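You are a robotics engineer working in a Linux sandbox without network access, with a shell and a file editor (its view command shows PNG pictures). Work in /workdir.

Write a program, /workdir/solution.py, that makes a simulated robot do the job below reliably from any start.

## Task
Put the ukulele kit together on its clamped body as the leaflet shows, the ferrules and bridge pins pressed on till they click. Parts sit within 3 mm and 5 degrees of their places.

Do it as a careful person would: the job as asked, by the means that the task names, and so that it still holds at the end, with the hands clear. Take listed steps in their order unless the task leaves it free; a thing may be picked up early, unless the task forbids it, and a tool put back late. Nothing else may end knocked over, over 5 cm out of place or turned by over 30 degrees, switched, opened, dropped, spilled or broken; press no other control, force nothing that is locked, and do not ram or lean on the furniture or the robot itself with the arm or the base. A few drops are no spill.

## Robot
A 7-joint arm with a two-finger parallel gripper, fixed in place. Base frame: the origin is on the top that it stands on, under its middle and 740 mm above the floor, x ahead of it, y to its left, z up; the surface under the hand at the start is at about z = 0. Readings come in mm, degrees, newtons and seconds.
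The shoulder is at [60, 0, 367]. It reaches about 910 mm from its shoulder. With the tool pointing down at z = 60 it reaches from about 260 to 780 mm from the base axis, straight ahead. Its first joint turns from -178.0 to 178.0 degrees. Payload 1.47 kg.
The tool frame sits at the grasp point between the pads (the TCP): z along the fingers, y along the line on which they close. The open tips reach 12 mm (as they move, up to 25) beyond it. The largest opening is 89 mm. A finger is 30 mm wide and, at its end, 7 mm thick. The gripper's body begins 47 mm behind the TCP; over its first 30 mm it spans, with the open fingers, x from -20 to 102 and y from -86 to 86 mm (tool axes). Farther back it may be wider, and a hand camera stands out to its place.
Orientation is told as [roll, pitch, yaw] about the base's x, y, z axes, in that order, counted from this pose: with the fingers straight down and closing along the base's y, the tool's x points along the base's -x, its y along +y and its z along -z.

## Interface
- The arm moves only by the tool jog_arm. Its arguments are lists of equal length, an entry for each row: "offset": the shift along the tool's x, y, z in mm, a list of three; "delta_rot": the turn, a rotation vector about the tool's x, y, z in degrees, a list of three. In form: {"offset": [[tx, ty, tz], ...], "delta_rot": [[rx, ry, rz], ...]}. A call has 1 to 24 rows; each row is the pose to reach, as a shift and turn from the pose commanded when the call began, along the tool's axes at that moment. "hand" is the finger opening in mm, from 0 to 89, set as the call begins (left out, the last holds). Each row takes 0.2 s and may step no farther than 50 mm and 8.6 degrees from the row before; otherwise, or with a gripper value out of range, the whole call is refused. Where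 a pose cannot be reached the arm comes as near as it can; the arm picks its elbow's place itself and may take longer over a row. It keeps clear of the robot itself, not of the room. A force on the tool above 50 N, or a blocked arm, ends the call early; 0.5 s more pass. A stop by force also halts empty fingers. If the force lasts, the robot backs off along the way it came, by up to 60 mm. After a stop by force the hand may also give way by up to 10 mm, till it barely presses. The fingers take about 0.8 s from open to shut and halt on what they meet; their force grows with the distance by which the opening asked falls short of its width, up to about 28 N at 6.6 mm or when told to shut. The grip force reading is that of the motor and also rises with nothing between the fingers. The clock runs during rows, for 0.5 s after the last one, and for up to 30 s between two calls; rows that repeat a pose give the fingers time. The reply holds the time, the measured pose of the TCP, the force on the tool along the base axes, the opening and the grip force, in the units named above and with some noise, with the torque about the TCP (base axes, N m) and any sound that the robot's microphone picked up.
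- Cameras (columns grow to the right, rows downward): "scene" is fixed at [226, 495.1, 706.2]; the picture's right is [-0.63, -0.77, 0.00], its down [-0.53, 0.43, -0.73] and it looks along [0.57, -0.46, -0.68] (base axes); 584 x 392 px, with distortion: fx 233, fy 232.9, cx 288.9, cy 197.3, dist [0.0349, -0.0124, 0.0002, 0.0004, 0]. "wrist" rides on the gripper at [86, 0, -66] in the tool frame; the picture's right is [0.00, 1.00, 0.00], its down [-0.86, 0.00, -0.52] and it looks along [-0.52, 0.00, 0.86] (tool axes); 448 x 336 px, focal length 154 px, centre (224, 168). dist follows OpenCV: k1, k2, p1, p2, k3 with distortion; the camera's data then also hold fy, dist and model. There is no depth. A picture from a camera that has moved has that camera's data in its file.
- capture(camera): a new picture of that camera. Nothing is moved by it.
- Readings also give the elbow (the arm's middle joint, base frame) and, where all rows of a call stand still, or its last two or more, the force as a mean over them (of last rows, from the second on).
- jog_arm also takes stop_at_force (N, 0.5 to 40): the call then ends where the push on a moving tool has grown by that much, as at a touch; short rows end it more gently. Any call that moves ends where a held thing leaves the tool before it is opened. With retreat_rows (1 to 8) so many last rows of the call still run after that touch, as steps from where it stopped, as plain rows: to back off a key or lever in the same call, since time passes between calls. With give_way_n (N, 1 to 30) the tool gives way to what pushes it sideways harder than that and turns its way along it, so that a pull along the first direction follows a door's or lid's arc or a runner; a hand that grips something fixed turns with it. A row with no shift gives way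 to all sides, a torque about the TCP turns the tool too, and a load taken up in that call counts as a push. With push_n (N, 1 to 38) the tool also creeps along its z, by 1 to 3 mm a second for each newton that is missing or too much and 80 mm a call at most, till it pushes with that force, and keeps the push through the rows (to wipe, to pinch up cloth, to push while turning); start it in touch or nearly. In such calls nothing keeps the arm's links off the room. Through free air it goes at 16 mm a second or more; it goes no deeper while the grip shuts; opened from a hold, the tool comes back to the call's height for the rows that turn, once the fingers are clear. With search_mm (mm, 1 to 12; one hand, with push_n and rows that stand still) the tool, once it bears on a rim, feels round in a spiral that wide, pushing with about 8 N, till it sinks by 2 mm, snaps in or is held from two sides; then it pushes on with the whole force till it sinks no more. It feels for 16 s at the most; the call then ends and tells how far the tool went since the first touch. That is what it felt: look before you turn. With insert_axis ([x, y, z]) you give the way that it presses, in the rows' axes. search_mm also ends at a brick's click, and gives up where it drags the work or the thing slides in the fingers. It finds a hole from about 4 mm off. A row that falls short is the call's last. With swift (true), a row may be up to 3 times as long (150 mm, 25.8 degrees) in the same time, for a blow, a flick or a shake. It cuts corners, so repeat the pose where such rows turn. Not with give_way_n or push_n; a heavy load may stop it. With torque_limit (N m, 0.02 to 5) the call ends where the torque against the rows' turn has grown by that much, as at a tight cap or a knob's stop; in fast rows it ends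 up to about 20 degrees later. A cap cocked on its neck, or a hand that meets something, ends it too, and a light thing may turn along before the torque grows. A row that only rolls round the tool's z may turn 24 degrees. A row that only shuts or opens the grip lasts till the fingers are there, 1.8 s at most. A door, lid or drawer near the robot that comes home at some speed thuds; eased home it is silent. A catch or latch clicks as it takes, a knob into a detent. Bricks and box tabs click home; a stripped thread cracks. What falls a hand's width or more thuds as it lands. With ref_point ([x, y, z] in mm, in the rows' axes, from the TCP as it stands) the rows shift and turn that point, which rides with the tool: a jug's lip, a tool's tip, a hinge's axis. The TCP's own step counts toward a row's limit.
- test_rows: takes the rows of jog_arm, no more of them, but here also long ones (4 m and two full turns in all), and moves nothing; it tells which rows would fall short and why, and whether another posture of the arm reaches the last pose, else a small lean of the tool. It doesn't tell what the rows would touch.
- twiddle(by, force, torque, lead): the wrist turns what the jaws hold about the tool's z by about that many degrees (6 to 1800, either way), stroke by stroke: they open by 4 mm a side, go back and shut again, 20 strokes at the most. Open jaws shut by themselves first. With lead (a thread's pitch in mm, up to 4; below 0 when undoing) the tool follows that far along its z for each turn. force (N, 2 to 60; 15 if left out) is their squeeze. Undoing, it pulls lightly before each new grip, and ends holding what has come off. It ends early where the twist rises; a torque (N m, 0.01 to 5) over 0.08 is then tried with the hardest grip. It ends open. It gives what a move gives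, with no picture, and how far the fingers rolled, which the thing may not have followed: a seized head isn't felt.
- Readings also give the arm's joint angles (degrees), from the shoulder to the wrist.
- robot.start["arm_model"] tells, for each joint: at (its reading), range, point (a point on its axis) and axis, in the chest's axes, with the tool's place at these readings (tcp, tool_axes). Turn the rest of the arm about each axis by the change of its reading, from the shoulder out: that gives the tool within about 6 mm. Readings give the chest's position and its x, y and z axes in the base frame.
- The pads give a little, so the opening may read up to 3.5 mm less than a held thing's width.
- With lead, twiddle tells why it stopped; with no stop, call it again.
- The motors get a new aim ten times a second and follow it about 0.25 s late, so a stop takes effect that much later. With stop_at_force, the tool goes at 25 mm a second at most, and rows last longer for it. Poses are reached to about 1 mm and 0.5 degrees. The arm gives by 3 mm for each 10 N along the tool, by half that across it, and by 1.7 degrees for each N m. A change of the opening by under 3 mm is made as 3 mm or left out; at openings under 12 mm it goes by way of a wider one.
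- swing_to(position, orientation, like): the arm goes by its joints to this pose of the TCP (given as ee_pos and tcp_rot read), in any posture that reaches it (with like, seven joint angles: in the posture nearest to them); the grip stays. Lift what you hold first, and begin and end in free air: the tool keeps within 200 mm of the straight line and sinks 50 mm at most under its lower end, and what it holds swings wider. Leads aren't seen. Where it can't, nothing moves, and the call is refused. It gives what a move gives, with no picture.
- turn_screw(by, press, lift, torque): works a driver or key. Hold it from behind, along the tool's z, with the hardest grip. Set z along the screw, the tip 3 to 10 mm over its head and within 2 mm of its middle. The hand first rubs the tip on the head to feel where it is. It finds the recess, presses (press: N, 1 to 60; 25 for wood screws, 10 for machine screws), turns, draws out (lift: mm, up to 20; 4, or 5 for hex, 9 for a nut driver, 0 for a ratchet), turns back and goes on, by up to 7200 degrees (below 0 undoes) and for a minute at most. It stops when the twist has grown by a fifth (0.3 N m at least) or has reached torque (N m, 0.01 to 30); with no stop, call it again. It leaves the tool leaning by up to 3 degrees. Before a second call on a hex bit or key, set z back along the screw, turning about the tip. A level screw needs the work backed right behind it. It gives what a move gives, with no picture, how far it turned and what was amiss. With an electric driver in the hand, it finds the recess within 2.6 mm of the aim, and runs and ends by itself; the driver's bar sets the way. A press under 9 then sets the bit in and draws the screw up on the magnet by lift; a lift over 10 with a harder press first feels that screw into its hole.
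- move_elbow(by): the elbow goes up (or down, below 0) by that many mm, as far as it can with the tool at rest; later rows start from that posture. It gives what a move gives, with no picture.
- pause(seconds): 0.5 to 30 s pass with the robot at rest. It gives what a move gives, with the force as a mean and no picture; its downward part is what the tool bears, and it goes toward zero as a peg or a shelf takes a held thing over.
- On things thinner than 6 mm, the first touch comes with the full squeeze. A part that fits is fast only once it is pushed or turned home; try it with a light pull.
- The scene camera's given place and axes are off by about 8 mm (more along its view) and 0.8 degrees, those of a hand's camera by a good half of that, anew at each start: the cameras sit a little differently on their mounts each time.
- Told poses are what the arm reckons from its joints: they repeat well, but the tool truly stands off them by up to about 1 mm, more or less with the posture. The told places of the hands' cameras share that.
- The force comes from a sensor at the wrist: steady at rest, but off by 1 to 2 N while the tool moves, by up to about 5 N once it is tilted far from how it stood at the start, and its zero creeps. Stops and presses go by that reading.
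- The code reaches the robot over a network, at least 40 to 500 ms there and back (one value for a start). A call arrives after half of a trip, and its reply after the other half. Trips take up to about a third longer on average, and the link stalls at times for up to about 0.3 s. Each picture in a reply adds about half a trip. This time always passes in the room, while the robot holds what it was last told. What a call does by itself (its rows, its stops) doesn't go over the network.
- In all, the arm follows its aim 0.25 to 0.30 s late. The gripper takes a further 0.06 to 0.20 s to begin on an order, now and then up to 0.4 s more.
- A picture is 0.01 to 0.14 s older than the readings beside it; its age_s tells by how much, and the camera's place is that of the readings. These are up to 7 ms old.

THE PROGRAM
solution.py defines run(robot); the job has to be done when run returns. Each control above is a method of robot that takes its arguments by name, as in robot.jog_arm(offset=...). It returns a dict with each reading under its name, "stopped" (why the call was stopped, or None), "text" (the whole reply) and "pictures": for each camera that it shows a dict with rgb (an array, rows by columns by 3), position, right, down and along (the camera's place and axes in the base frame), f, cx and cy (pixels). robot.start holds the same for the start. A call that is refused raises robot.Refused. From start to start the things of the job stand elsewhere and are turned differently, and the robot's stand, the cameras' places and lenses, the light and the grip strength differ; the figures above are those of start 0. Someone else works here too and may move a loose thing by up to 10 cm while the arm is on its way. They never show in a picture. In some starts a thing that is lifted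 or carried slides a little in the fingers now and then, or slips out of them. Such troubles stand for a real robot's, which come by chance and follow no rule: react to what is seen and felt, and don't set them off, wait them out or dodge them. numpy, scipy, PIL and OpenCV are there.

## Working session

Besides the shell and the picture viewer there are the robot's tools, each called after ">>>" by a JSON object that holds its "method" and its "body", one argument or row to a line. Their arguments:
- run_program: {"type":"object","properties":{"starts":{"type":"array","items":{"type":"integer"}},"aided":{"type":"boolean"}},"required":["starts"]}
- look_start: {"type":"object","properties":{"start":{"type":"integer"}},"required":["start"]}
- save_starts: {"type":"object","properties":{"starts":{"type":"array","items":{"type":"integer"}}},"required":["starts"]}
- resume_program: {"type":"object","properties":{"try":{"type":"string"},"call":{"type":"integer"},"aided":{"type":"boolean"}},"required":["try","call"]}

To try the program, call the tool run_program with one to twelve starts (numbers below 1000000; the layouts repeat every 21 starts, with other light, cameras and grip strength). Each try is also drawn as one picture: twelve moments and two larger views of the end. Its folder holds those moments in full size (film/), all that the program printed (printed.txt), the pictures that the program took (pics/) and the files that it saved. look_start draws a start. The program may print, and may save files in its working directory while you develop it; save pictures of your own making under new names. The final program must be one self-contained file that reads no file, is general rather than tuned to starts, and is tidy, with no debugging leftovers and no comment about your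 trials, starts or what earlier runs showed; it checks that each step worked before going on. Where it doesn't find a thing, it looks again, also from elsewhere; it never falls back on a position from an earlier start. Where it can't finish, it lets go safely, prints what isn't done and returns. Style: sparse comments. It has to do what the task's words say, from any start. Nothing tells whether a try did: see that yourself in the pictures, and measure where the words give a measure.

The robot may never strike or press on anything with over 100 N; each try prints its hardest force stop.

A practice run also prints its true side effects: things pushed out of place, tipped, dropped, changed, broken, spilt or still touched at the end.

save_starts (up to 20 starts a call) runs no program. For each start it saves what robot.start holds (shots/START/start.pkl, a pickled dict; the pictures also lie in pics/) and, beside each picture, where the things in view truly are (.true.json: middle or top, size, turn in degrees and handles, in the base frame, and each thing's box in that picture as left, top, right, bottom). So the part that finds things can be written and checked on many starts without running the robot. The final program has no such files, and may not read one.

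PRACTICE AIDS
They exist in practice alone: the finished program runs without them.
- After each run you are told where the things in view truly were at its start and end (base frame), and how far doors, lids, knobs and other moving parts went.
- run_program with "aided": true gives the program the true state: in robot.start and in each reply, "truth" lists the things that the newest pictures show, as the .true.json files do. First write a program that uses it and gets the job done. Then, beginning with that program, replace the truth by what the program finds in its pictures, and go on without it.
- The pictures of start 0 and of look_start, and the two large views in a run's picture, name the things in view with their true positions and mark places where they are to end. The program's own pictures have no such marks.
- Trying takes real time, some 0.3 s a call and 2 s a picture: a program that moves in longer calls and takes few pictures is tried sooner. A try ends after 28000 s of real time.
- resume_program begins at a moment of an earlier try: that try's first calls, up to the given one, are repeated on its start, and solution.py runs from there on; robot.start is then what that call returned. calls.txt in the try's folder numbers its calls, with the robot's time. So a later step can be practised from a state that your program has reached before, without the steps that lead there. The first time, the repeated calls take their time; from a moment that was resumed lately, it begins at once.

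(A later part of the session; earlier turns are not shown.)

```bash
cd /workdir; cat src/p6_job.py
```

```text
# ---------------------------------------------------------------- the job

LEANS = (0, 8, -8, 16, -16, 24, -24, 32, -32)
TRIAL_SHIFTS = [(0, 0), (0, 0), (-0.8, 0), (0.8, 0), (0, 0.8), (0, -0.8), (-1.6, 0), (1.6, 0), (-2.5, 0), (2.5, 0)]
ATTEMPTS = 6


def sideways(tool, x, y, z=0.0):
    """The tool pose shifted level along its own x and y, and up."""
    along_y = unit(tool[:3, 1] * (1, 1, 0))
    return at(*(x * np.cross(Z, along_y) + y * along_y + z * Z)) @ tool


def opening_for(grip):
    return min(89.0, grip.width + 12)


def tools_for(grips):
    """(cost, grip, tool pose in the part's frame) for each way to apply the grips."""
    options = [(grip.cost + abs(lean) / 6, grip, tool_for(grip, lean)) for grip in grips
               for lean in (grip.leans[:1] if grip.leans else LEANS)]
    return [option for option in options if option[2] is not None]


class Job(Bench):
    def __init__(self, robot):
        super().__init__(robot)
        self.held = self.pinch = None
        self.missed = []

    def seat(self, step):
        return self.pose_of(step.base) @ step.seat

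    # ------------------------------------------------------------ taking a part

    def choose(self, name, grips, seat=None):
        """The grip and the tool's pose on the part that suit where it lies and, if given, its seat."""
        (part, pose), options = self.thing(name), []
        for cost, grip, tool in tools_for(grips):
            placing = 0 if seat is None else strain(seat @ tool)
            for spin in range(0, 360, part.symmetry):
                pick = pose @ at(yaw=spin) @ tool
                total = cost + placing + strain(pick) + 0.5 * (spin == part.symmetry == 180)
                if total < np.inf:
                    roll = abs(polar(pick)[3] - (180 if seat is None else polar(seat @ tool)[3]))
                    again = sum(gap(pick, other)[0] < 15 and abs(pick[:3, 1] @ other[:3, 1]) > 0.8 for other in self.missed)
                    total += min(strain(sideways(pick, -60, 0, 30)), 2) / 4 + roll / 400 + 2 * again
                    options.append((total, grip, tool, spin))
        boxes = self.obstacles(name)
        for total, grip, tool, spin in sorted(options, key=lambda option: option[0])[:200]:
            hand = hand_cloud(opening_for(grip))
            ends = [at(z=3) @ place @ tool for place in (pose @ at(yaw=spin), seat) if place is not None]
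            if all(clearance(boxes, hand, end) > 1.2 and clearance(boxes, hand[hand[:, 2] < -30], end) > 6
                   for end in ends):
                note("choose", round(total, 2), tuple(grip), spin, *[polar(end).round() for end in ends])  #DEV
                known = self.stock if name in self.stock else self.where
                known[name] = part, known[name][1] @ at(yaw=spin)
                return grip, tool
        return None

    def peek(self, hover, x, y):
        """A picture from beside the hover pose."""
        shifts = itertools.product((1, 0.6, 0.3), (8, 40, 80), (1, -1) if y else (1,))
        options = [(k / 2, sideways(hover, x * share, y * side, rise)) for k, (share, rise, side) in enumerate(shifts)]
        return [self.arm.look()] if self.visit(options, 6) else []

    def sight(self, name, grip, tool):
        """Hovers over the part and measures it from close by."""
        anchor, views = HOLDER.name if name in self.stock else name, []
        for _ in range(3):
            part, pose = self.thing(name)
            hover, pinch = at(z=grip.depth + 14) @ pose @ tool, apply(pose, (grip.x, grip.y, 0))
            if not views:
                eye = apply(hover, self.arm.mount[:3, 3]) - pinch
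                views = self.peek(hover, -np.hypot(*eye[:2]) * (0.4 if length_of(part) > 150 else 0.9), 0)
            self.travel(hover)
            views.append(self.arm.look())
            model, before = self.where[anchor]
            fit = measure(model, self.screened(views, anchor), before, (4,) + FINE, apply(inv(before), pinch))
            note("source", fit.share, fit.count, delta(before, fit.pose), fit.pose[:3, 3]); keep(name + "_src", views, source=fit.pose, item=pose)  #DEV
            if fit.share < 0.6 or support(model.edges, views[-1:], fit.pose) < 0.5:
                raise Moved(f"the {anchor} is not where it was")
            spin = wrap(yaw_of(before) - yaw_of(fit.pose)) if model.symmetry < 30 else 0
            if model is ROSETTE:
                spin = carving_angle(views[0], fit.pose)
            self.where[anchor] = model, fit.pose @ at(yaw=spin)
            if gap(self.pose_of(name), pose)[0] < 4:
                break
        pose = self.pose_of(name)
        if name in self.stock:
            spread = (0.5, 0.5, 0.1, 0.1, 0.1, 0.01 if part.symmetry < 180 else 0.5)
            fit = refine(part.edges, self.screened(views, name), pose, spread)
            note("item", fit.share, fit.count, support(part.edges, views[-1:], fit.pose), delta(pose, fit.pose))  #DEV
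            if fit.share < 0.5 or support(part.edges, views[-1:], fit.pose) < 0.4:
                self.forget(name, pose[:3, 3])
                raise Trouble(f"the {name} is not in the holder")
            pose = levelled(fit.pose)
        return pose

    def pick(self, name, grip, tool):
        """Takes the part and lifts it."""
        arm, part = self.arm, self.thing(name)[0]
        arm.fingers(opening_for(grip))
        pose = self.sight(name, grip, tool)
        arm.settle(at(z=grip.depth + 5) @ pose @ tool, within=0.5, hop=6)
        arm.nudge(pose @ tool, 2, stop_at_force=7)
        note("at", delta(pose @ tool, arm.pose), arm.force)  #DEV
        if gap(arm.pose, pose @ tool)[0] > 2.2:
            self.missed.append(pose @ tool)
            raise Moved(f"the fingers met something on the way to the {name}")
        if part is FALLEN.get(part.name) and arm.touch(6, 1.5):
            note("floor", self.tip_level() + part.lies_at - pose[2, 3], arm.force)  #DEV
            pose = at(*pose[:2, 3], self.tip_level() + part.lies_at, yaw_of(pose))
        if gap(arm.pose, pose @ tool)[0] > 0.4 and part is FALLEN.get(part.name):
            arm.settle(pose @ tool, within=0.6, hop=3)
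        arm.fingers(0)
        note("closed", arm.width, arm.reading["gripper_force"], arm.force)  #DEV
        if abs(arm.width - grip.width) > 2.5:
            self.missed.append(pose @ tool)
            raise Moved(f"the fingers did not get hold of the {name}")
        held = inv(arm.pose) @ pose
        held[1, 3] -= apply(held, (grip.x, grip.y, 0))[1]
        self.forget(name, pose[:3, 3])
        self.pinch = apply(held, (grip.x, grip.y, -grip.depth / 2))
        self.hold(part, held)
        arm.grasp = arm.width
        arm.shift((0, 0, 22), 3)

    def hold(self, part, held):
        self.held, self.load = held, moved(held, part.boxes)

    def release(self):
        self.arm.grasp, self.held, self.load = None, None, []
        self.arm.fingers(min(89, max(self.arm.width + 8, 14)))
        self.arm.shift((0, 0, 18), 5)

    def put_down(self, name, part, lean=None):
        """Sets the held part on a free piece of the table. With a lean it is let go tilted, and tips over."""
        arm, boxes, points, options = self.arm, self.obstacles(), self.points(), []
        spots = apply(self.body, [(x, y, -60) for x in range(-480, 401, 30) for y in range(-180, 151, 30)])
        dx, dy, _ = (spots - SHOULDER).T
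        costs = (120 / np.clip(box_distance(boxes, spots), 1, 120) + np.abs(np.hypot(dx, dy) - 480) / 120
                 + 2 * ramp(np.abs(np.degrees(np.arctan2(dy, dx))), 50, 80)
                 + np.linalg.norm(spots - arm.pose[:3, 3], axis=1) / 600)
        attitude = inv(self.held) if lean is None else turn(Y * lean) @ DOWN @ at(*-self.pinch)
        regrips = [self.held @ tool_for(grip) for grip in part.grips[:2] if lean is None]
        for k, yaw in itertools.product(np.argsort(costs)[:30], ALL_ROUND):
            tool = at(*spots[k], yaw) @ attitude
            tool[2, 3] += 14 - apply(tool, points)[:, 2].min()
            if box_distance(boxes, apply(tool, [-170 * Z, -247 * Z])).min() > 90:
                options.append((costs[k] + sum(min(strain(tool @ regrip), 2) for regrip in regrips), tool))
        if not self.visit(options, 10):
            raise Trouble(f"there is no room to set the {name} down")
        arm.shift((0, 0, -6), 3, stop_at_force=4)
        arm.touch(18)
        arm.shift((0, 0, 0.5))
        pose = arm.pose @ self.held
        note("put down", polar(arm.pose).round(), pose[:3, 3])  #DEV
        self.last_seen[name] = apply(pose, middle_of(part))
        self.release()

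    def swing_upright(self, part, swing):
        """Bears the held part against the edge of the clamped body, so that it turns between the pads."""
        arm, pivot = self.arm, self.held @ at(*swing.pivot)
        outward = -np.sign(swing.contact[0])
        path = [at(yaw=90 - 90 * outward) @ at(*-apply(turn(Y * angle), swing.contact) - swing.below * Z)
                @ turn(Y * np.interp(angle, (60, 90), (swing.lean, 0))) @ inv(pivot)
                for angle in np.arange(swing.lean, 90.1, 2.5)]
        clear = at(2.5 * (swing.below > 0))
        hover = at(z=swing.below + 8) @ clear @ path[0]
        others, points = self.obstacles("body"), self.points()
        rims = [rim for rim in (self.body @ rim for rim in body_rims())
                if all(strain(rim @ pose) < np.inf and clearance(others, points, rim @ pose) > 5 for pose in path[::12])]
        if not self.visit([(0, rim @ hover) for rim in rims], 3):
            raise Trouble(f"there is no room to turn the {part.name} upright")
        rim = arm.aim @ inv(hover)
        arm.settle(rim @ hover, hop=5)
        arm.nudge(rim @ clear @ path[0], 2)
        keep("fold0" + part.name, [arm.look()], held=self.held, rim=rim); note("fold", polar(arm.pose).round(), truth_in_hand(arm, self.held)); free = arm.force  #DEV
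        arm.jog(straight(arm.aim, rim @ path[0], 0.8))
        for k in range(0, len(path), 6):  #DEV
            arm.jog([rim @ pose for pose in path[k:k + 6]]); note("   ", k, (inv(rim) @ (arm.pose - arm.aim))[:3, 3], (arm.force - free) @ rim[:3, :3], arm.width)  #DEV
        if 0:  #DEV
          arm.jog([rim @ pose for pose in path])
        arm.shift(-(0.5 if swing.below else 1.5) * rim[:3, 0], 0.3)
        note("    end", (inv(rim) @ (arm.pose - rim @ path[-1]))[:3, 3], (arm.force - free) @ rim[:3, :3])  #DEV
        self.hold(part, pivot @ turn(Y * 90) @ at(*-np.array(swing.pivot)) @ side_lie(part))
        self.pinch = pivot[:3, 3]
        arm.shift(7 * rim[:3, 0], 2)
        arm.shift((0, 0, 35), 9)
        keep("fold1" + part.name, [arm.look()], held=self.held, rim=rim, pinch=self.pinch, truth=truth_in_hand(arm, self.held)); note("folded", truth_in_hand(arm, self.held))  #DEV

    def face_seat(self, step):
        """Reckons a round part's yaw in the hand so that the hand has room and ease at its seat."""
        boxes, hand, options = self.obstacles(), hand_cloud(self.arm.width + 8), []
        for yaw in range(0, 360, 15):
            tool = at(z=3) @ self.seat(step) @ inv(self.held @ at(yaw=yaw))
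            options.append((strain(tool) + 3 * ramp(clearance(boxes, hand, tool), 2.5, 0), yaw))
        self.hold(step.part, self.held @ at(yaw=min(options)[1]))

    def find(self, step):
        self.arm.fingers(89)
        if step.name in self.stock:
            self.find_large(HOLDER)
        elif step.part.name in FALLEN:
            self.find_small(step.name, step.part)
        else:
            self.find_large(step.part)

    def fetch(self, step, search):
        """Gets the part into the hand, held as its seat needs it."""
        name, part = step.name, step.part
        for _ in range(6):
            if search or name not in self.stock:
                self.find(step)
            lie = self.thing(name)[0]
            choice = self.choose(name, lie.grips, self.seat(step) if lie is part else None)
            grip, tool = choice or self.choose(name, [*lie.grips, *lie.spare]) or (None, None)
            if grip is None:
                raise Trouble(f"the {name} cannot be reached")
            self.pick(name, grip, tool)
            if not choice:
                self.put_down(name, lie)
            elif lie is part:
                return
            elif grip.leans:
                self.put_down(name, lie, grip.leans[1])
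            else:
                self.swing_upright(part, lie.swing)
                if part is PIN:
                    self.in_hand(part, self.arm.look(), swung=True)
                    self.face_seat(step)
                    return
                self.put_down(name, part)
        raise Trouble(f"the {name} could not be taken the right way up")

    # ------------------------------------------------------------ putting it in

    def sight_frame(self):
        """A frame at the pinch, with z along the camera's line of sight and y along the pads' travel."""
        sight = self.pinch - self.arm.mount[:3, 3]
        return at(*self.pinch) @ turn(Y * np.degrees(np.arctan2(sight[0], sight[2])))

    def in_hand(self, part, view, swung=False):
        """Measures how the part has slid along the pads. A small one shows that only across the line of sight."""
        frame, length = self.sight_frame(), length_of(part)
        group, start, view.blockers = placed(inv(frame) @ self.held, part.edges), view.tool @ frame, view.hand
        spread = ((0.8, 0.3, 0.02, 0.3, 4 if swung else 0.7, 0.3) if length < 60 else
                  (0.5, 0.5, 0.5, 0.6, 0.7, 0.6) if length < 150 else (0.6, 0.5, 0.6, 0.7, 1.5, 0.7))
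        fit = refine(group, [view], start, spread)
        if fit.share < 0.8 or swung:
            slides = itertools.product(np.arange(-5, 5.1, 1 if length < 150 else 1.25),
                                       (0,) if length < 60 else np.arange(-5, 5.1, 2.5),
                                       np.arange(-10, 10.1, 2 if length > 150 else 5) if length > 60 or swung else (0,))
            guesses = [(np.linalg.norm([x, z, swing / 4]), start @ at(x, 0, z) @ turn(Y * swing)) for x, z, swing in slides]
            guesses.sort(key=lambda g: g[0] / 100 - support(group, [view], g[1], 1.1))
            for _, guess in guesses[:3]:
                other = refine(group, [view], guess, spread)
                if other.share > max(fit.share + 0.08, 0.6):
                    fit = other
        note("in hand", fit.share, fit.count, delta(start, fit.pose)); keep(part.name + "_hand", [view], before=self.held, pinch=self.pinch)  #DEV
        if fit.share > 0.45:
            self.hold(part, frame @ inv(start) @ fit.pose @ inv(frame) @ self.held)

    def above(self, seat, height):
        return at(z=height) @ seat @ inv(self.held)

    def proud(self, seat):
        return (self.arm.pose @ self.held)[2, 3] - seat[2, 3]

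    def aim_at_seat(self, step):
        """Hovers over the seat and measures it and the held part in the same picture."""
        views = self.peek(self.above(self.seat(step), step.entry + 12), *step.peek)
        if views:
            self.in_hand(step.part, views[0])
        self.travel(self.above(self.seat(step), step.entry + 12))
        views.append(self.arm.look())
        self.in_hand(step.part, views[-1])
        base = self.pose_of(step.base)
        fit = refine(step.socket, self.screened(views, step.base), base, (1.5, 1.5, 0.7, 0.1, 0.1, 0.3),
                     pivot=step.seat[:3, 3])
        note("socket", fit.share, fit.count, fit.doubt[:3], delta(base @ step.seat, fit.pose @ step.seat)); keep(step.name + "_sock", views, held=self.held, base=fit.pose)  #DEV
        return (fit.pose if fit.share > 0.55 else base) @ step.seat

    def gauge(self, step, seat):
        """Touches the part down beside its socket, to feel the slide that the camera cannot see."""
        arm, start = self.arm, self.above(seat, step.entry + 5)
        aside = (sideways(start, *step.rim) - start)[:3, 3]
        arm.line(at(*aside * np.sign(aside @ seat[:3, 0] + 0.01)) @ start, 4)
        if not arm.touch(11, 2.5):
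            raise Trouble(f"the {step.name} is not held as it should be")
        error = self.proud(seat) - step.entry
        note("gauge", error, arm.force)  #DEV
        sight = self.sight_frame()[:3, 2]
        way = sight / (arm.pose[2, :3] @ sight) if abs(error) > 0.9 else arm.pose[2, :3]
        self.hold(step.part, at(*-error * way) @ self.held)
        arm.shift((0, 0, 6), 3)

    def lower(self, step, seat):
        """Lowers the part in stages, yielding to side forces."""
        arm = self.arm
        arm.wait()
        free, clicks = arm.force, arm.clicks
        left, aside, stalls = step.entry + 2.5, seat[:3, 3] - (arm.pose @ self.held)[:3, 3], 0
        for stage in range(14):
            goal = seat.copy()
            goal[:3, 3] = (arm.pose @ self.held)[:3, 3] + (*aside[:2], -min(8, left + 4))
            arm.nudge(goal @ inv(self.held), 0.8, stop_at_force=3 if step.clicks or not stage else 8)
            arm.wait()
            if length_of(step.part) > 150:
                self.in_hand(step.part, arm.look())
            before, left = left, self.proud(seat)
            note("down", delta(seat, arm.pose @ self.held), (arm.force - free) @ seat[:3, :3])  #DEV
            stalls += before - left < 1
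            if left < 1.4 or stalls == 2 or step.clicks and before - left < 6.5:
                break
            force = (arm.force - free) * (1, 1, 0)
            aside = np.clip(force / 6, -0.5, 0.5) * (np.linalg.norm(force) > 0.6)
        if step.part is PIN:
            arm.push(6, free)
            if self.proud(seat) < step.loose and arm.clicks == clicks:
                arm.push(19, free)

    def insert(self, step):
        arm, seat = self.arm, self.aim_at_seat(step)
        if step.rim:
            self.gauge(step, seat)
        for x, y in TRIAL_SHIFTS:
            target = sideways(self.above(seat, 0), x, y) @ self.held
            arm.settle(self.above(target, step.entry + 2.5), self.held[:3, 3])
            note("settled", (x, y), delta(at(z=step.entry + 2.5) @ seat, arm.pose @ self.held))  #DEV
            self.lower(step, target)
            if self.proud(seat) < step.loose:
                self.release()
                self.where[step.name] = step.part, seat
                return
            arm.shift((0, 0, step.entry + 8 - self.proud(seat)), 2)
            self.in_hand(step.part, arm.look())
        raise Trouble(f"the {step.name} would not go in")

    def press(self, step, clicks):
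        """Pushes the part home with the fingertips, and checks its height."""
        arm, seat = self.arm, self.pose_of(step.name)
        arm.fingers(step.presses[0].width)
        hover = at(z=10) @ seat
        if not self.visit([(cost * 1.5, hover @ tool) for cost, _, tool in tools_for(step.presses)], 0.3):
            raise Trouble(f"the {step.name} cannot be pressed")
        arm.settle(arm.aim, (0, 0, 25), 0.35 if step.clicks else 1, 5)
        arm.wait()
        free = arm.force
        arm.touch(14)
        for force in (30, 38) if step.clicks else (6, 22):
            arm.push(force, free)
            height = self.tip_level() - seat[2, 3] + step.presses[0].depth
            note("press", force, arm.width, height)  #DEV
            if arm.clicks > clicks if step.clicks else height < 1.5:
                break
        if step.part is FERRULE:
            arm.fingers(16)
        arm.shift((0, 0, 45), 9)
        if step.clicks and arm.clicks == clicks:
            raise Trouble(f"the {step.name} did not click")
        if not step.clicks and abs(height) > 2.2:
            raise Trouble(f"the {step.name} does not sit flush")

    def tip_level(self):
        return apply(self.arm.pose, [(x, 0, tip_depth(self.arm.width)) for x in (15, -15)])[:, 2].min()

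    def in_place(self, step, views):
        """Whether the views show the part in its seat; if so, notes just where."""
        part, seat = step.part, self.seat(step)
        spread = (1, 1, 0.3, 0.1, 0.1, 0.01 if part.symmetry < 180 else 0.5)
        fits = [refine(part.edges, self.screened(views, step.name), at(z=rise) @ seat, spread)
                for rise in ((0, 3, 6) if part is PIN else (0,))]
        fit = max(fits, key=lambda f: f.share)
        spin = carving_angle(views[-1], fit.pose) if part is ROSETTE else 0
        note("in place", step.name, fit.share, fit.count, delta(seat, fit.pose), spin); keep(step.name + "_done", views, seat=seat)  #DEV
        if fit.share < 0.55 or np.hypot(*(fit.pose - seat)[:2, 3]) > 2.3 or abs(spin) > 4:
            return False
        self.where[step.name] = part, seat if step.clicks else levelled(fit.pose)
        return True

    def inspect(self, step):
        self.arm.fingers(89)
        views = self.look_round(apply(self.seat(step), middle_of(step.part)), 150 + length_of(step.part) / 3, 2)
        return bool(views) and self.in_place(step, views)

    def free_hand(self, step):
        """After a mishap: sets down what is still held, and draws the hand back."""
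        arm = self.arm
        for _ in range(2):
            if arm.grasp:
                try:
                    arm.shift((0, 0, step.entry + 15), 4)
                    self.put_down(step.name, step.part)
                except Trouble as trouble:
                    note("free hand:", trouble)  #DEV
                    continue
        if arm.grasp:
            arm.touch(arm.pose[2, 3])
        if self.held is not None:
            self.last_seen[step.name] = apply(arm.pose @ self.held, middle_of(step.part))
        self.release()

    def secure(self, step, clicks):
        """Presses the seated part home and checks it."""
        if not (step.clicks and self.arm.clicks > clicks):
            self.press(step, clicks)
        if not step.clicks:
            self.arm.wait()
            if not (self.in_place(step, [self.arm.look()]) or self.inspect(step)):
                raise Trouble(f"the {step.name} is not in its place")

    def near_seat(self, step):
        middle = middle_of(step.part)
        place = apply(self.pose_of(step.name), middle) if step.name in self.where else self.last_seen.get(step.name)
        return place is not None and np.linalg.norm(place - apply(self.seat(step), middle)) < 50

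    def take_out(self, step):
        choice = self.choose(step.name, step.part.grips)
        if choice:
            self.pick(step.name, *choice)
            self.arm.shift((0, 0, step.entry), 3)
            self.put_down(step.name, step.part)

    def fit_part(self, step):
        """Fits one part. After a mishap it looks where the part is now, and goes on from there."""
        clicks, troubles, presses, self.missed = self.arm.clicks, [], 0, []
        while len(troubles) < ATTEMPTS and sum(isinstance(trouble, Missing) for trouble in troubles) < 2:
            try:
                seated = bool(troubles) and self.near_seat(step) and self.inspect(step)
                if seated and presses == 2:
                    self.take_out(step)
                if not seated or presses == 2:
                    presses = 0
                    self.fetch(step, search=bool(troubles) and isinstance(troubles[-1], Moved))
                    self.insert(step)
                presses += 1
                return self.secure(step, clicks)
            except Trouble as trouble:
                note("TROUBLE", trouble); print(step.name, "-", trouble)  #DEV
                troubles.append(trouble)
                self.free_hand(step)
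        raise troubles[-1]

    def prepare(self, steps):
        self.arm.shift((0, 0, max(0, 330 - self.arm.pose[2, 3])))
        self.find_body()
        self.calibrate()
        self.survey([NECK, FRETBOARD, BRIDGE, ROSETTE, HOLDER])
        for name, boxes in RESTS.items():
            if name in self.where:
                self.fixtures = self.fixtures + moved(self.pose_of(name), boxes)
        slots = {name: iter(poses) for name, poses in IN_HOLDER.items()}
        self.stock = {step.name: (step.part, next(slots[step.part.name])) for step in steps if step.part.name in slots}

    def withdraw(self):
        self.arm.fingers(89)
        self.arm.shift((0, 0, max(0, 260 - self.arm.pose[2, 3])))


def run(robot):
    job, steps, failed = Job(robot), leaflet(), []
    job.prepare(steps)
    for step in steps:
        if ONLY and step.name not in ONLY: continue  #DEV
        note("=====", step.name, job.arm.reading["time_s"]); DEV.update(step=step.name, job=job)  #DEV
        if step.base in failed:
            failed.append(step.name)
            continue
        try:
            job.fit_part(step)
        except Trouble:
            failed.append(step.name)
    job.withdraw()
    print("failed:", failed)
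```

```bash
cd /workdir; cat src/p3_vision.py src/p4_arm.py
```

```text
# ---------------------------------------------------------------- seeing

def camera_pose(picture):
    pose = at(*picture["position"])
    u, _, vt = np.linalg.svd(np.array([picture["right"], picture["down"], picture["along"]]).T)
    pose[:3, :3] = u @ vt
    return pose


class View:
    """A picture with its camera's pose and the things that are known to block its sight."""

    def __init__(self, picture, correction=np.eye(4)):
        self.rgb = picture["rgb"].astype(np.float32)
        self.light = (self.rgb / 255) ** 2.2
        self.focal = picture["f"]
        self.centre = np.array([picture["cx"], picture["cy"]]) - 0.5
        self.distortion = picture.get("dist", (0, 0))
        self.size = np.array(self.rgb.shape[1::-1])
        self.told = camera_pose(picture)
        self.pose = self.told @ correction
        self.tool, self.hand, self.blockers, self.tones = None, [], [], {}

    def pixels(self, local):
        flat = local[..., :2] / np.maximum(local[..., 2:], 1)
        r2 = np.minimum((flat ** 2).sum(-1, keepdims=True), 4)
        return flat * (1 + self.distortion[0] * r2 + self.distortion[1] * r2 ** 2) * self.focal + self.centre

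    def sees(self, points, margin=3):
        local = apply(inv(self.pose), points)
        uv = self.pixels(local)
        seen = (local[:, 2] > 15) & (uv >= margin).all(1) & (uv <= self.size - 1 - margin).all(1)
        seen[seen] = ~hidden_by(self.blockers, self.pose[:3, 3], points[seen])
        return seen

    def sample(self, image, points):
        uv = self.pixels(apply(inv(self.pose), points)).astype(np.float32)
        grid = uv.reshape(-1, uv.shape[-2], 2)
        out = cv2.remap(image, grid[..., 0], grid[..., 1], cv2.INTER_LINEAR, borderMode=cv2.BORDER_REPLICATE)
        return out.reshape(*uv.shape[:-1], -1)

    def tone(self, name):
        """How much each pixel looks like that material, by its colour relative to the table top."""
        if name not in self.tones:
            log = np.log(cv2.GaussianBlur(self.rgb, (0, 0), 0.6) + 4)
            hues = np.dstack([log[..., 0] - log[..., 2], log[..., 0] - log[..., 1], log.mean(2)])
            lit = hues[hues[..., 2] > min(3.6, np.median(hues[..., 2]) - 0.01)]
            table = lit[lit[:, 0] < np.percentile(lit[:, 0], 3) + 0.15]
            self.tones[name] = tone_map(hues - np.median(table, axis=0).astype(np.float32), name)
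        return self.tones[name]

    def trace(self, group, pose):
        """The visible samples: their points, what lies beyond, their pixels and outward normals in the picture."""
        camera = inv(pose) @ self.pose
        point, along = group["point"], group["along"]
        sight = unit(camera[:3, 3] - point)
        face, wall = (sight * group["face"]).sum(1) > 0, (sight * group["wall"]).sum(1) > 0
        flank = unit(np.cross(along, sight)) * group["radius"][:, None]
        is_round = group["radius"] != 0
        outward = np.where(is_round[:, None], flank, np.where(face[:, None], group["wall"], group["face"]))
        point = point + flank
        use = (is_round | np.where(group["rim"], face, face != wall)) & self.sees(apply(pose, point), 5)
        point, along, outward, beyond = point[use], along[use], outward[use], group["beyond"][use]
        uv, ahead, beside = (self.pixels(apply(inv(camera), point + 0.1 * way)) for way in (0, along, outward))
        normal = unit(ahead - uv)[:, ::-1] * (-1, 1)
        return point, beyond, uv, normal * np.sign(((beside - uv) * normal).sum(1))[:, None]

    def contrast(self, group, pose, tone):
        """How much more of the tone there is just inside the model's outline than just outside."""
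        _, beyond, uv, normal = self.trace(group, pose)
        uv, normal = uv[beyond == EITHER], normal[beyond == EITHER]
        if len(uv) < 10:
            return np.nan
        inside, outside = (map_coordinates(self.tone(tone), (uv + way * normal).T[::-1], order=1) for way in (-2, 2))
        return np.mean(inside - outside)

    def match(self, group, pose, reach):
        """Finds the picture's edge beside each visible sample; errors are in pixels, outwards."""
        point, beyond, uv, normal = self.trace(group, pose)
        if not len(point):
            return None
        camera, tangent = inv(pose) @ self.pose, normal[:, ::-1] * (-1, 1)
        local = apply(inv(camera), point)
        steps = np.arange(-reach - 2, reach + 2.01, 0.25)
        profile = 0
        for aside in (-0.7, 0, 0.7):
            grid = ((uv + aside * tangent)[:, None] + normal[:, None] * steps[:, None]).astype(np.float32)
            profile = profile + cv2.remap(self.light, grid[..., 0], grid[..., 1], cv2.INTER_CUBIC,
                                          borderMode=cv2.BORDER_REPLICATE) / 3
        fall = -4 * gaussian_filter1d(255 * np.maximum(profile, 0) ** (1 / 2.2), 2.4, axis=1, order=1)
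        strength = np.linalg.norm(fall, axis=2)
        peak = np.zeros(strength.shape, bool)
        peak[:, 1:-1] = (strength[:, 1:-1] >= strength[:, 2:]) & (strength[:, 1:-1] > strength[:, :-2])
        merit = strength * peak * (fall.sum(2) * beyond[:, None] >= 0) * (np.abs(steps) <= reach + 0.25)
        rows = np.arange(len(uv))
        best = (merit * np.exp(-0.85 * (steps / reach) ** 2)).argmax(1)

        # Blur mixes light, not grey levels, so the edge is placed in linear light.
        slope = np.linalg.norm(gaussian_filter1d(profile, 2.4, axis=1, order=1), axis=2)
        near = np.abs(np.arange(len(steps)) - best[:, None]) <= 3
        top = np.clip((slope * near).argmax(1), 1, len(steps) - 2)
        a, b, c = (slope[rows, top + k] for k in (-1, 0, 1))
        error = steps[top] + 0.25 * np.clip(0.5 * (a - c) / np.minimum(a - 2 * b + c, -1e-9), -1, 1)

        pull = np.c_[normal, -(normal * local[:, :2]).sum(1) / local[:, 2]] * self.focal / local[:, 2:]
        contrast = merit[rows, best]
        return Match(error, contrast ** 2 / (contrast ** 2 + 30), np.sign(fall[rows, best].sum(1)),
                     point, pull @ camera[:3, :3].T, -np.c_[pull, np.radians(np.cross(local, pull))])

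    def support(self, group, pose, tolerance=0.8):
        """The number of visible samples, and how many of them lie on an edge."""
        found = self.match(group, pose, 2)
        if found is None:
            return 0, 0
        return len(found.error), int(((np.abs(found.error) < tolerance) & (found.weight > 0.35)).sum())


Match = namedtuple("Match", "error weight sign point pull camera_pull")
Fit = namedtuple("Fit", "pose share close count doubt correction")

ON_TABLE, ASKEW = (8, 8, 1.0, 0.1, 0.1, 5), (8, 8, 8, 5, 5, 5)
FINE, WIDE = (3, 2, 1.5, 1.5), (8, 6, 4, 3, 2, 1.5, 1.5)


def refine(group, views, guess, spread=ON_TABLE, reaches=FINE, pivot=(0, 0, 0), calibrate=False):
    """Fits an edge model to the views. spread is the guess's uncertainty along and about its own axes.

    The arm's reckoning drifts as it moves, so the result holds where the last view was taken.
    With calibrate, the camera's offset on its mount is fitted too.
    """
    apart = [50 if calibrate else gap(view.told, views[-1].told)[0] for view in views]
    slack = np.outer(np.clip(apart, 0.1, 200), (0.005,) * 3 + (0.001,) * 3)
    mount = (5,) * 3 + (0.5,) * 3 if calibrate else (1e-3,) * 6
    prior = np.r_[spread, 0.15, mount, slack.ravel()] ** -2.0
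    state, normal = np.zeros(len(prior)), np.diag(prior)
    pivot = np.array(pivot, float)
    poses = [view.pose for view in views]

    def posed():
        for k, view in enumerate(views):
            view.pose = poses[k] @ twist(state[7:13] + state[13 + 6 * k:19 + 6 * k])
        return guess @ at(*pivot) @ twist(state) @ at(*-pivot)

    for reach in reaches:
        pose, rows, errors, weights = posed(), [], [], []
        for k, view in enumerate(views):
            found = view.match(group, pose, reach)
            if found is not None:
                row = np.zeros((len(found.error), len(prior)))
                row[:, :7] = np.c_[found.pull, np.radians(np.cross(found.point - pivot, found.pull)), found.sign]
                row[:, 7:13] = row[:, 13 + 6 * k:19 + 6 * k] = found.camera_pull
                rows.append(row)
                errors.append(found.error - found.sign * state[6])
                weights.append(found.weight / 0.4 ** 2)
        if not rows:
            break
        rows, errors, weights = np.concatenate(rows), np.concatenate(errors), np.concatenate(weights)
        step = np.zeros(len(prior))
        for scale in reach / np.array([1, 2, 3, 4, 5]):
            weighted = rows.T * (weights / (1 + ((errors - rows @ step) / scale) ** 2))
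            normal = weighted @ rows + np.diag(prior)
            step = np.linalg.solve(normal, weighted @ errors - prior * state)
        state += step
    pose = posed()
    count, good = np.sum([view.support(group, pose) for view in views], axis=0)
    close = support(group, views, pose, 0.4)
    for view, original in zip(views, poses):
        view.pose = original
    return Fit(pose, good / max(count, 1), close, count, np.sqrt(np.diag(np.linalg.inv(normal)))[:6], twist(state[7:13]))


def support(group, views, pose, tolerance=0.8):
    count, good = np.sum([view.support(group, pose, tolerance) for view in views], axis=0)
    return good / max(count, 1)


def measure(part, views, guess, reaches=FINE, pivot=(0, 0, 0)):
    """Fits a part that most likely lies level, but may lie askew."""
    fit = refine(part.edges, views, level_about(guess, pivot), ON_TABLE, reaches, pivot)
    if fit.share < 0.85 and length_of(part) > 30:
        other = refine(part.edges, views, guess, ASKEW, reaches[:2] + reaches, pivot)
        if other.share > fit.share + 0.06:
            return other
    return fit._replace(pose=level_about(fit.pose, pivot))


def tone_map(colours, tone):
    warm, red, bright = np.moveaxis(colours, -1, 0)
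    thing, mahogany = ramp(warm, 0.1, 0.35), ramp(red, 0.5, 0.68)
    if tone == "mahogany":
        return mahogany
    if tone == "rosewood":
        return ramp(warm, 0.2, 0.42) * ramp(warm, 0.95, 0.75) * (0.5 + 0.5 * ramp(bright, 0.1, -0.3))
    if tone == "spruce":
        return 0.5 * ramp(warm - red, 0.1, 0.45) * (1 - mahogany) + 0.5 * ramp(bright, -0.6, 0.4)
    if tone == "maple":
        return thing * (1 - mahogany) * (0.5 + 0.5 * ramp(bright, -0.6, -0.1))
    if tone == "beech":
        return 0.5 * thing + 0.5 * ramp(warm, 0.6, 0.9) * (1 - mahogany)
    if tone == "brass":
        return ramp(warm - red, 0.6, 0.9)
    return ramp(warm, 0.08, 0.2) * ramp(warm, 0.7, 0.55) * ramp(bright, -0.3, 0.1)


def top_view(views, tone, frame, half, cell):
    """The tone on the frame's plane, from whichever view sees each cell best; NaN where none does."""
    u, v = (np.arange(-h, h + 1e-6, cell) for h in half)
    ground = apply(frame, np.stack(np.meshgrid(u, v, [0.0]), -1)[:, :, 0])
    out, best = np.full(ground.shape[:2], np.nan, np.float32), np.full(ground.shape[:2], np.inf)
    for view in views:
        distance = np.linalg.norm(ground - view.pose[:3, 3], axis=2)
        better = view.sees(ground.reshape(-1, 3), 1).reshape(best.shape) & (distance < best)
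        out[better] = view.sample(view.tone(tone), ground)[..., 0][better]
        best[better] = distance[better]
    return out


def candidates(part, views, frame, half, cell=2.0, count=4, margin=10.0):
    """Level poses on the frame's plane where the part's footprint stands out, best first."""
    tone = top_view(views, part.tone, frame, half, cell)
    known = ~np.isnan(tone)
    tone = np.where(known, tone, 0.3).astype(np.float32)
    outline = np.array(part.outline, float)
    middle = (outline.min(0) + outline.max(0)) / 2
    radii = np.linalg.norm(outline - middle, axis=1)
    size = int((radii.max() + margin) / cell) + 2
    is_round = len(outline) > 8 and np.ptp(radii) < 1
    score, angle = np.full(tone.shape, -1.0, np.float32), np.zeros(tone.shape)
    for yaw in np.arange(0, 360, 360 if is_round else np.clip(np.degrees(2.5 * cell / radii.max()), 3, 15)):
        inside = np.zeros((2 * size + 1,) * 2, np.uint8)
        corners = (outline - middle) @ at(yaw=yaw)[:2, :2].T / cell + size
        cv2.fillPoly(inside, [np.round(corners * 16).astype(np.int32)], 1, shift=4)
        around = (cv2.distanceTransform(1 - inside, cv2.DIST_L2, 3) * cell <= margin) & (inside == 0)
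        core = (cv2.distanceTransform(inside, cv2.DIST_L2, 3) * cell <= 2.5 * margin) & (inside == 1)
        response = cv2.filter2D(tone, -1, (core / core.sum() - around / around.sum()).astype(np.float32),
                                borderType=cv2.BORDER_REPLICATE)
        angle[response > score] = yaw
        score = np.maximum(score, response)
    found = []
    for _ in range(count):
        row, column = np.unravel_index(score.argmax(), score.shape)
        pose = frame @ at(column * cell - half[0], row * cell - half[1], 0, angle[row, column]) @ at(*-middle)
        found.append((float(score[row, column]), pose))
        cv2.circle(score, (int(column), int(row)), int(min(radii.max(), 40) / cell) + 1, -1.0, -1)
    return found


def specks(tone, views, frame, half, cell=2.0):
    """How much a small thing of that tone stands out on the frame's plane, in all views that see the place."""
    scores = []
    for view in views:
        picture = top_view([view], tone, frame, half, cell)
        seen = (~np.isnan(picture)).astype(np.float32)
        core, around = (cv2.GaussianBlur(np.nan_to_num(picture), (0, 0), size / cell)
                        / (cv2.GaussianBlur(seen, (0, 0), size / cell) + 1e-6) for size in (2, 10))
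        scores.append(np.where(seen > 0, core - around, np.inf))
    score = np.min(scores, axis=0) * np.where(np.isfinite(scores).sum(0) > 1, 1, 0.6)
    return np.where(np.isfinite(score), score, 0)


def carving_angle(view, pose):
    """How far the rosette's twelve petals are turned from the pose's x axis."""
    radii, angles = np.arange(8, 19.5, 0.5), np.radians(np.arange(0, 360, 2.0))
    points = radii[:, None, None] * np.c_[np.cos(angles), np.sin(angles), 0 * angles]
    grey = view.sample(view.rgb.mean(2), apply(pose, points))[..., 0]
    wave = np.cos(2 * np.pi * (radii - 10.7) / 7.5) @ grey @ np.exp(12j * angles)
    return np.degrees(np.angle(wave)) / 12

# ---------------------------------------------------------------- moving

SHOULDER = np.array([60.0, 0.0, 367.0])
OWN_BOXES = [box((-140, 137), (-130, 221), (80, 100)), box((-100, 100), (-100, 100), (0, 80)),
             box((10, 110), (-50, 50), (100, 430)), box((-135, -65), (135, 205), (100, 1200))]
WRIST_BOXES = [box((40, 112), (-25, 25), (-100, -50)), box((-42, 42), (-42, 42), (-280, -150))]


def cloud(boxes, step=14.0):
    """Points on the boxes' surfaces."""
    out = []
    for b in boxes:
        axes = [np.linspace(-1, 1, int(min(2 * h / step, 12)) + 2) for h in b.half]
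        grid = np.stack(np.meshgrid(*axes), -1).reshape(-1, 3)
        out.append(apply(b.pose, grid[np.abs(grid).max(1) == 1] * b.half))
    return np.concatenate(out)


def hand_cloud(opening):
    palm, *fingers = hand_boxes(opening)
    return np.r_[cloud(fingers, 9), cloud([palm] + WRIST_BOXES, 30)]


def polar(pose, near=180.0):
    """Bearing, radius, height, yaw counted from the bearing, and lean of a tool pose."""
    dx, dy, _ = pose[:3, 3] - SHOULDER
    bearing, yaw = np.degrees(np.arctan2(dy, dx)), yaw_of(pose @ DOWN)
    lean = rotvec_of(at(yaw=-yaw) @ pose @ DOWN)
    return np.array([bearing, np.hypot(dx, dy), pose[2, 3], near + wrap(yaw - bearing - near), *lean[:2]])


def unpolar(p):
    return at(*SHOULDER[:2], 0, p[0]) @ at(p[1], 0, p[2], p[3]) @ turn([p[4], p[5], 0]) @ DOWN


def strain(pose):
    """0 for a comfortable tool pose, more towards the limits of the elbow-up arm, infinite beyond them."""
    x, y, z = pose[:3, 3] - 247 * pose[:3, 2] - SHOULDER
    radius = math.hypot(x, y)
    stretch = math.hypot(radius - 76, z)
    if stretch > 644 or radius < 168 or stretch < 140:
        return np.inf
    upper = math.atan2(z, radius - 76) + math.acos(min((298 ** 2 + stretch ** 2 - 351 ** 2) / (596 * stretch), 1))
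    forearm = math.atan2(z - 298 * math.sin(upper), radius - 76 - 298 * math.cos(upper)) - math.radians(12.7)
    # Seen along the tool, the elbow should lie towards the base, or else the wrist flips over.
    reach = 342 * math.cos(forearm) + 76
    bend = np.array([x * reach / radius, y * reach / radius, 342 * math.sin(forearm)]) @ pose[:3, :2]
    across = unit(np.array([-y, x, 0]) @ pose[:3, :2])
    outward = across[::-1] * (-1, 1)
    inward = bend @ outward
    roll = bend + max(40 - inward, 0) * outward
    last_joint = abs(math.degrees(math.atan2(roll[1], roll[0])))
    loads = [(stretch - 615) / 29, (205 - radius) / 37, (85 - inward) / 130, (last_joint - 135) / 33]
    return np.inf if max(loads) > 1 else 3 * sum(max(load, 0) for load in loads)


def clearance(boxes, points, pose):
    world = apply(pose, points)
    middle = (world.min(0) + world.max(0)) / 2
    reach = np.linalg.norm(world - middle, axis=1).max() + 40
    near = [b for b in boxes if box_distance([b], middle[None])[0] < reach]
    return min(world[:, 2].min(), box_distance(near, world).min())


def straight(a, b, step=40.0):
    change = inv(a) @ b
    shift, rotvec = change[:3, 3], rotvec_of(change)
    count = int(max(np.linalg.norm(shift) / step, np.linalg.norm(rotvec) / 8)) + 1
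    return [a @ twist(np.r_[shift, rotvec] * k / count) for k in range(1, count + 1)]


def arcs(corners):
    """Rows along straight lines in polar space, which keep the last joint within its range."""
    rows = []
    for a, b in zip(corners, corners[1:]):
        d = b - a
        length = np.linalg.norm([np.radians(d[0]) * max(a[1], b[1]), d[1], d[2]])
        angle = max(abs(d[0] + d[3]) + np.hypot(d[4], d[5]), abs(d[0]))
        if length > 0.05 or angle > 0.05:
            count = int(max(length / 42, angle / 8)) + 1
            rows += [unpolar(a + d * k / count) for k in range(1, count + 1)]
    return rows


class Arm:
    def __init__(self, robot):
        self.robot = robot
        self.reading = robot.start
        self.aim = self.pose
        self.correction = np.eye(4)
        self.mounts = [inv(self.pose) @ camera_pose(robot.start["pictures"]["wrist"])]
        self.clicks = 0
        self.grasp = None

    @property
    def pose(self):
        pose = at(*self.reading["ee_pos"])
        pose[:3, :3] = Rotation.from_euler("xyz", self.reading["tcp_rot"], degrees=True).as_matrix()
        return pose @ DOWN

    @property
    def width(self):
        return self.reading["width"]

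    @property
    def force(self):
        return np.array(self.reading["contact_force"])

    @property
    def told_mount(self):
        first = self.mounts[0]
        changes = [np.r_[m[:3, 3], rotvec_of(m)] for m in (inv(first) @ m for m in self.mounts)]
        return first @ twist(np.median(changes, axis=0))

    @property
    def mount(self):
        return self.told_mount @ self.correction

    def listen(self, reading):
        sounds = [line for line in reading.get("text", "").splitlines() if line.startswith("heard")]
        self.clicks += any("snap" in line or "click" in line for line in sounds)
        if sounds or reading.get("stopped") and "as was asked" not in reading["stopped"]: note("  !!", reading.get("time_s"), sounds, (reading.get("stopped") or "")[:70], reading.get("width"), reading.get("ee_pos"))  #DEV
        return reading

    def take(self, reading):
        self.reading = self.listen(reading)
        if reading["stopped"]:
            self.aim = self.pose
        if self.grasp and self.width < 0.6 * self.grasp:
            self.grasp = None
            raise Dropped("it slipped out of the fingers")

    def arrived(self):
        distance, angle = gap(self.aim, self.pose)
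        return distance < 3 and angle < 1.5

    def rows_for(self, poses):
        steps = [inv(self.aim) @ pose for pose in poses]
        return {"offset": [s[:3, 3].round(3).tolist() for s in steps],
                "delta_rot": [rotvec_of(s).round(4).tolist() for s in steps]}

    def send(self, poses, **options):
        try:
            reading = self.robot.jog_arm(**self.rows_for(poses), **options)
        except self.robot.Refused as refusal:
            raise Trouble(f"a move was refused: {refusal}")
        self.aim = poses[-1]
        self.take(reading)

    def jog(self, poses, **options):
        """Runs through the poses; False if the arm was stopped or fell short."""
        while poses:
            count = 20 if any(gap(self.aim, p)[1] > 160 for p in poses[:24]) else 24
            self.send(poses[:count], **options)
            poses = poses[count:]
            if self.reading["stopped"]:
                return False
            if not self.arrived():
                self.wait()
            if not self.arrived():
                note("  !! short", gap(self.aim, self.pose), self.reading["joint angles"], self.force)  #DEV
                # Out of reach the robot forgets its aim; held back by something, it keeps it.
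                if np.linalg.norm(self.force) < 7:
                    self.aim = self.pose
                return False
        return True

    def line(self, goal, step=40.0, **options):
        return self.jog(straight(self.aim, goal, step), **options)

    def shift(self, offset, step=40.0, **options):
        return self.line(at(*offset) @ self.aim, step, **options)

    def nudge(self, goal, step, **options):
        """Moves so that the measured pose, rather than the commanded one, comes to the goal."""
        return self.line(goal @ inv(self.pose) @ self.aim, step, **options)

    def touch(self, depth, force=3.0):
        """Goes down until the hand meets something; False if it does not."""
        self.shift((0, 0, -depth), 0.8, stop_at_force=force)
        return bool(self.reading["stopped"])

    def push(self, force, free):
        """Presses straight down with that force, or until a click, and lets off again.

        The arm yields outwards under load, so the aim leads inwards and follows what side force remains.
        """
        start, clicks, trim = self.pose, self.clicks, np.zeros(3)
        inward = unit((SHOULDER - start[:3, 3]) * (1, 1, 0))
        first, sunk = self.aim, 0.0
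        for _ in range(45):
            felt, travel = self.force - free, start[2, 3] - self.pose[2, 3]
            if felt[2] > force or self.clicks > clicks or travel > 12 or self.reading["stopped"] and sunk:
                break
            sunk += np.clip(0.3 * (force + 1 - felt[2]), 0.6, 1.2 if felt[2] < 14 else 2)
            trim += np.clip(0.2 * felt * (1, 1, 0), -0.6, 0.6)
            lead = 0.53 * max(sunk - travel - 0.5, 0) * (felt[2] > 1.5)
            self.send([at(*(trim + lead * inward - sunk * Z)) @ first] * 3)
            note("    push", sunk, start[2, 3] - self.pose[2, 3], (self.pose - start)[:2, 3], self.force - free, self.width)  #DEV
        self.line(at(z=0.3) @ self.pose, 3)

    def wait(self, seconds=0.5):
        self.take(self.robot.pause(seconds=seconds))

    def fingers(self, opening):
        self.jog([self.aim] * 3, hand=float(opening))
        for _ in range(5):
            before = self.width
            self.wait()
            if abs(self.width - before) < 0.15:
                break

    def here(self):
        return polar(self.aim, 180 - self.reading["joint angles"][6] / 2)

    def can_follow(self, corners):
        poses = []
        for a, b in zip(corners, corners[1:]):
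            count = int(max(abs(b[0] - a[0]) / 30, abs(b[0] + b[3] - a[0] - a[3]) / 60)) + 1
            poses += [unpolar(a + (b - a) * k / count) for k in range(1, count + 1)]
        try:
            return "every row is in reach" in self.listen(self.robot.test_rows(**self.rows_for(poses[:24])))["text"]
        except self.robot.Refused:
            return True

    def route(self, goal, boxes, points):
        """The lowest clear way to the goal, as polar corners."""
        a, b = self.here(), polar(goal)
        ends = [clearance(boxes, points, pose) for pose in (self.aim, goal)]
        lowest = min((points @ pose[2, :3]).min() for pose in (self.aim, goal))
        far = np.linalg.norm(self.aim[:2, 3] - goal[:2, 3]) > 110
        base = max(a[2], b[2], 85 - lowest if far else 0)
        best = -np.inf, None
        for rise, detour in itertools.product((0, 25, 60, 110, 170), (None, (230, 660), (330, 330))):
            high = [np.r_[p[:2], base + rise, p[3:]] for p in (a, b)]
            if detour:
                high[1:1] = [np.r_[p[0], np.clip(p[1], *detour), p[2:4], 0, 0] for p in high]
            corners = [a, *high, b]
            rows = arcs(corners)
            room = min([clearance(boxes, points, pose) for pose in rows] + ends)
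            strained = sum(strain(pose) == np.inf for pose in rows[2:-2])
            if room >= min(15, min(ends) - 0.5) and not strained:
                return corners
            if room >= min(2, min(ends) - 5):
                best = max(best, (min(room, 15) - 3 * strained, corners), key=lambda option: option[0])
        if best[1] is None:
            raise Unreachable("there is no clear way")
        return best[1]

    def travel(self, goal, boxes, points):
        for _ in range(6):
            rows = arcs(self.route(goal, boxes, points))
            start = polar(self.aim)[0]
            near = [*itertools.takewhile(lambda row: abs(polar(row)[0] - start) < 75, rows)]
            whole = len(near) == len(rows)
            arrived = self.jog(near + [goal] * 3 * whole)
            if self.reading["stopped"]:
                raise Trouble("the hand met something on its way")
            if abs(self.reading["joint angles"][2]) > 35:
                self.straighten(boxes, points)
            elif not arrived:
                break
            if whole and gap(self.pose, goal)[0] < 3:
                return
        raise Unreachable("the arm could not get there")

    def straighten(self, boxes, points):
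        """Swings the elbow upright again, which drifts aside as the arm goes round."""
        start, joints = self.aim, self.reading["joint angles"]
        rise = next((z for z in (0, 20, 40, 70, 100) if clearance(boxes, points, at(z=z - 25) @ start) > 10), 100)
        if max(abs(joints[2]), abs(joints[4])) > 80:
            rise = max(rise, 400 - start[2, 3])
        self.shift((0, 0, rise))
        joints, (bearing, _, _, roll, _, _) = self.reading["joint angles"], self.here()
        like = [bearing, joints[1] * np.cos(np.radians(joints[2])), 0, joints[3], 0, joints[5], 180 - roll]
        try:
            self.take(self.robot.swing_to(position=self.reading["ee_pos"], orientation=self.reading["tcp_rot"],
                                          like=[float(angle) for angle in like]))
        except self.robot.Refused:
            self.take(self.robot.move_elbow(by=400))
        note("  straighten", rise, np.round(joints), np.round(self.reading["joint angles"]))  #DEV
        self.aim = self.pose
        self.jog(straight(self.aim, start) + [start] * 2)

    def settle(self, goal, point=(0, 0, 0), within=0.25, hop=8.0):
        """Lands on the goal from above. The joints stick, so each correction needs a run-up."""
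        aim = goal
        for _ in range(6):
            if not self.jog(straight(self.aim, at(z=hop) @ aim) + straight(at(z=hop) @ aim, aim, 4) + [aim] * 2):
                return False
            miss = apply(goal, point) - apply(self.pose, point)
            spin = wrap(yaw_of(goal @ DOWN) - yaw_of(self.pose @ DOWN))
            if np.hypot(*miss[:2]) <= within and abs(miss[2]) < 0.7 and abs(spin) < 0.35:
                break
            centre = apply(aim, point)
            aim = at(*(centre + 0.8 * miss), spin * (abs(spin) > 0.25)) @ at(*-centre) @ aim
        return True

    def look(self):
        view = View(self.listen(self.robot.capture(camera="wrist"))["pictures"]["wrist"], self.correction)
        self.mounts.append(inv(self.pose) @ view.told)
        view.tool = view.told @ inv(self.told_mount)
        view.hand = view.blockers = moved(view.tool, hand_boxes(self.width, 0.8))
        return view
```

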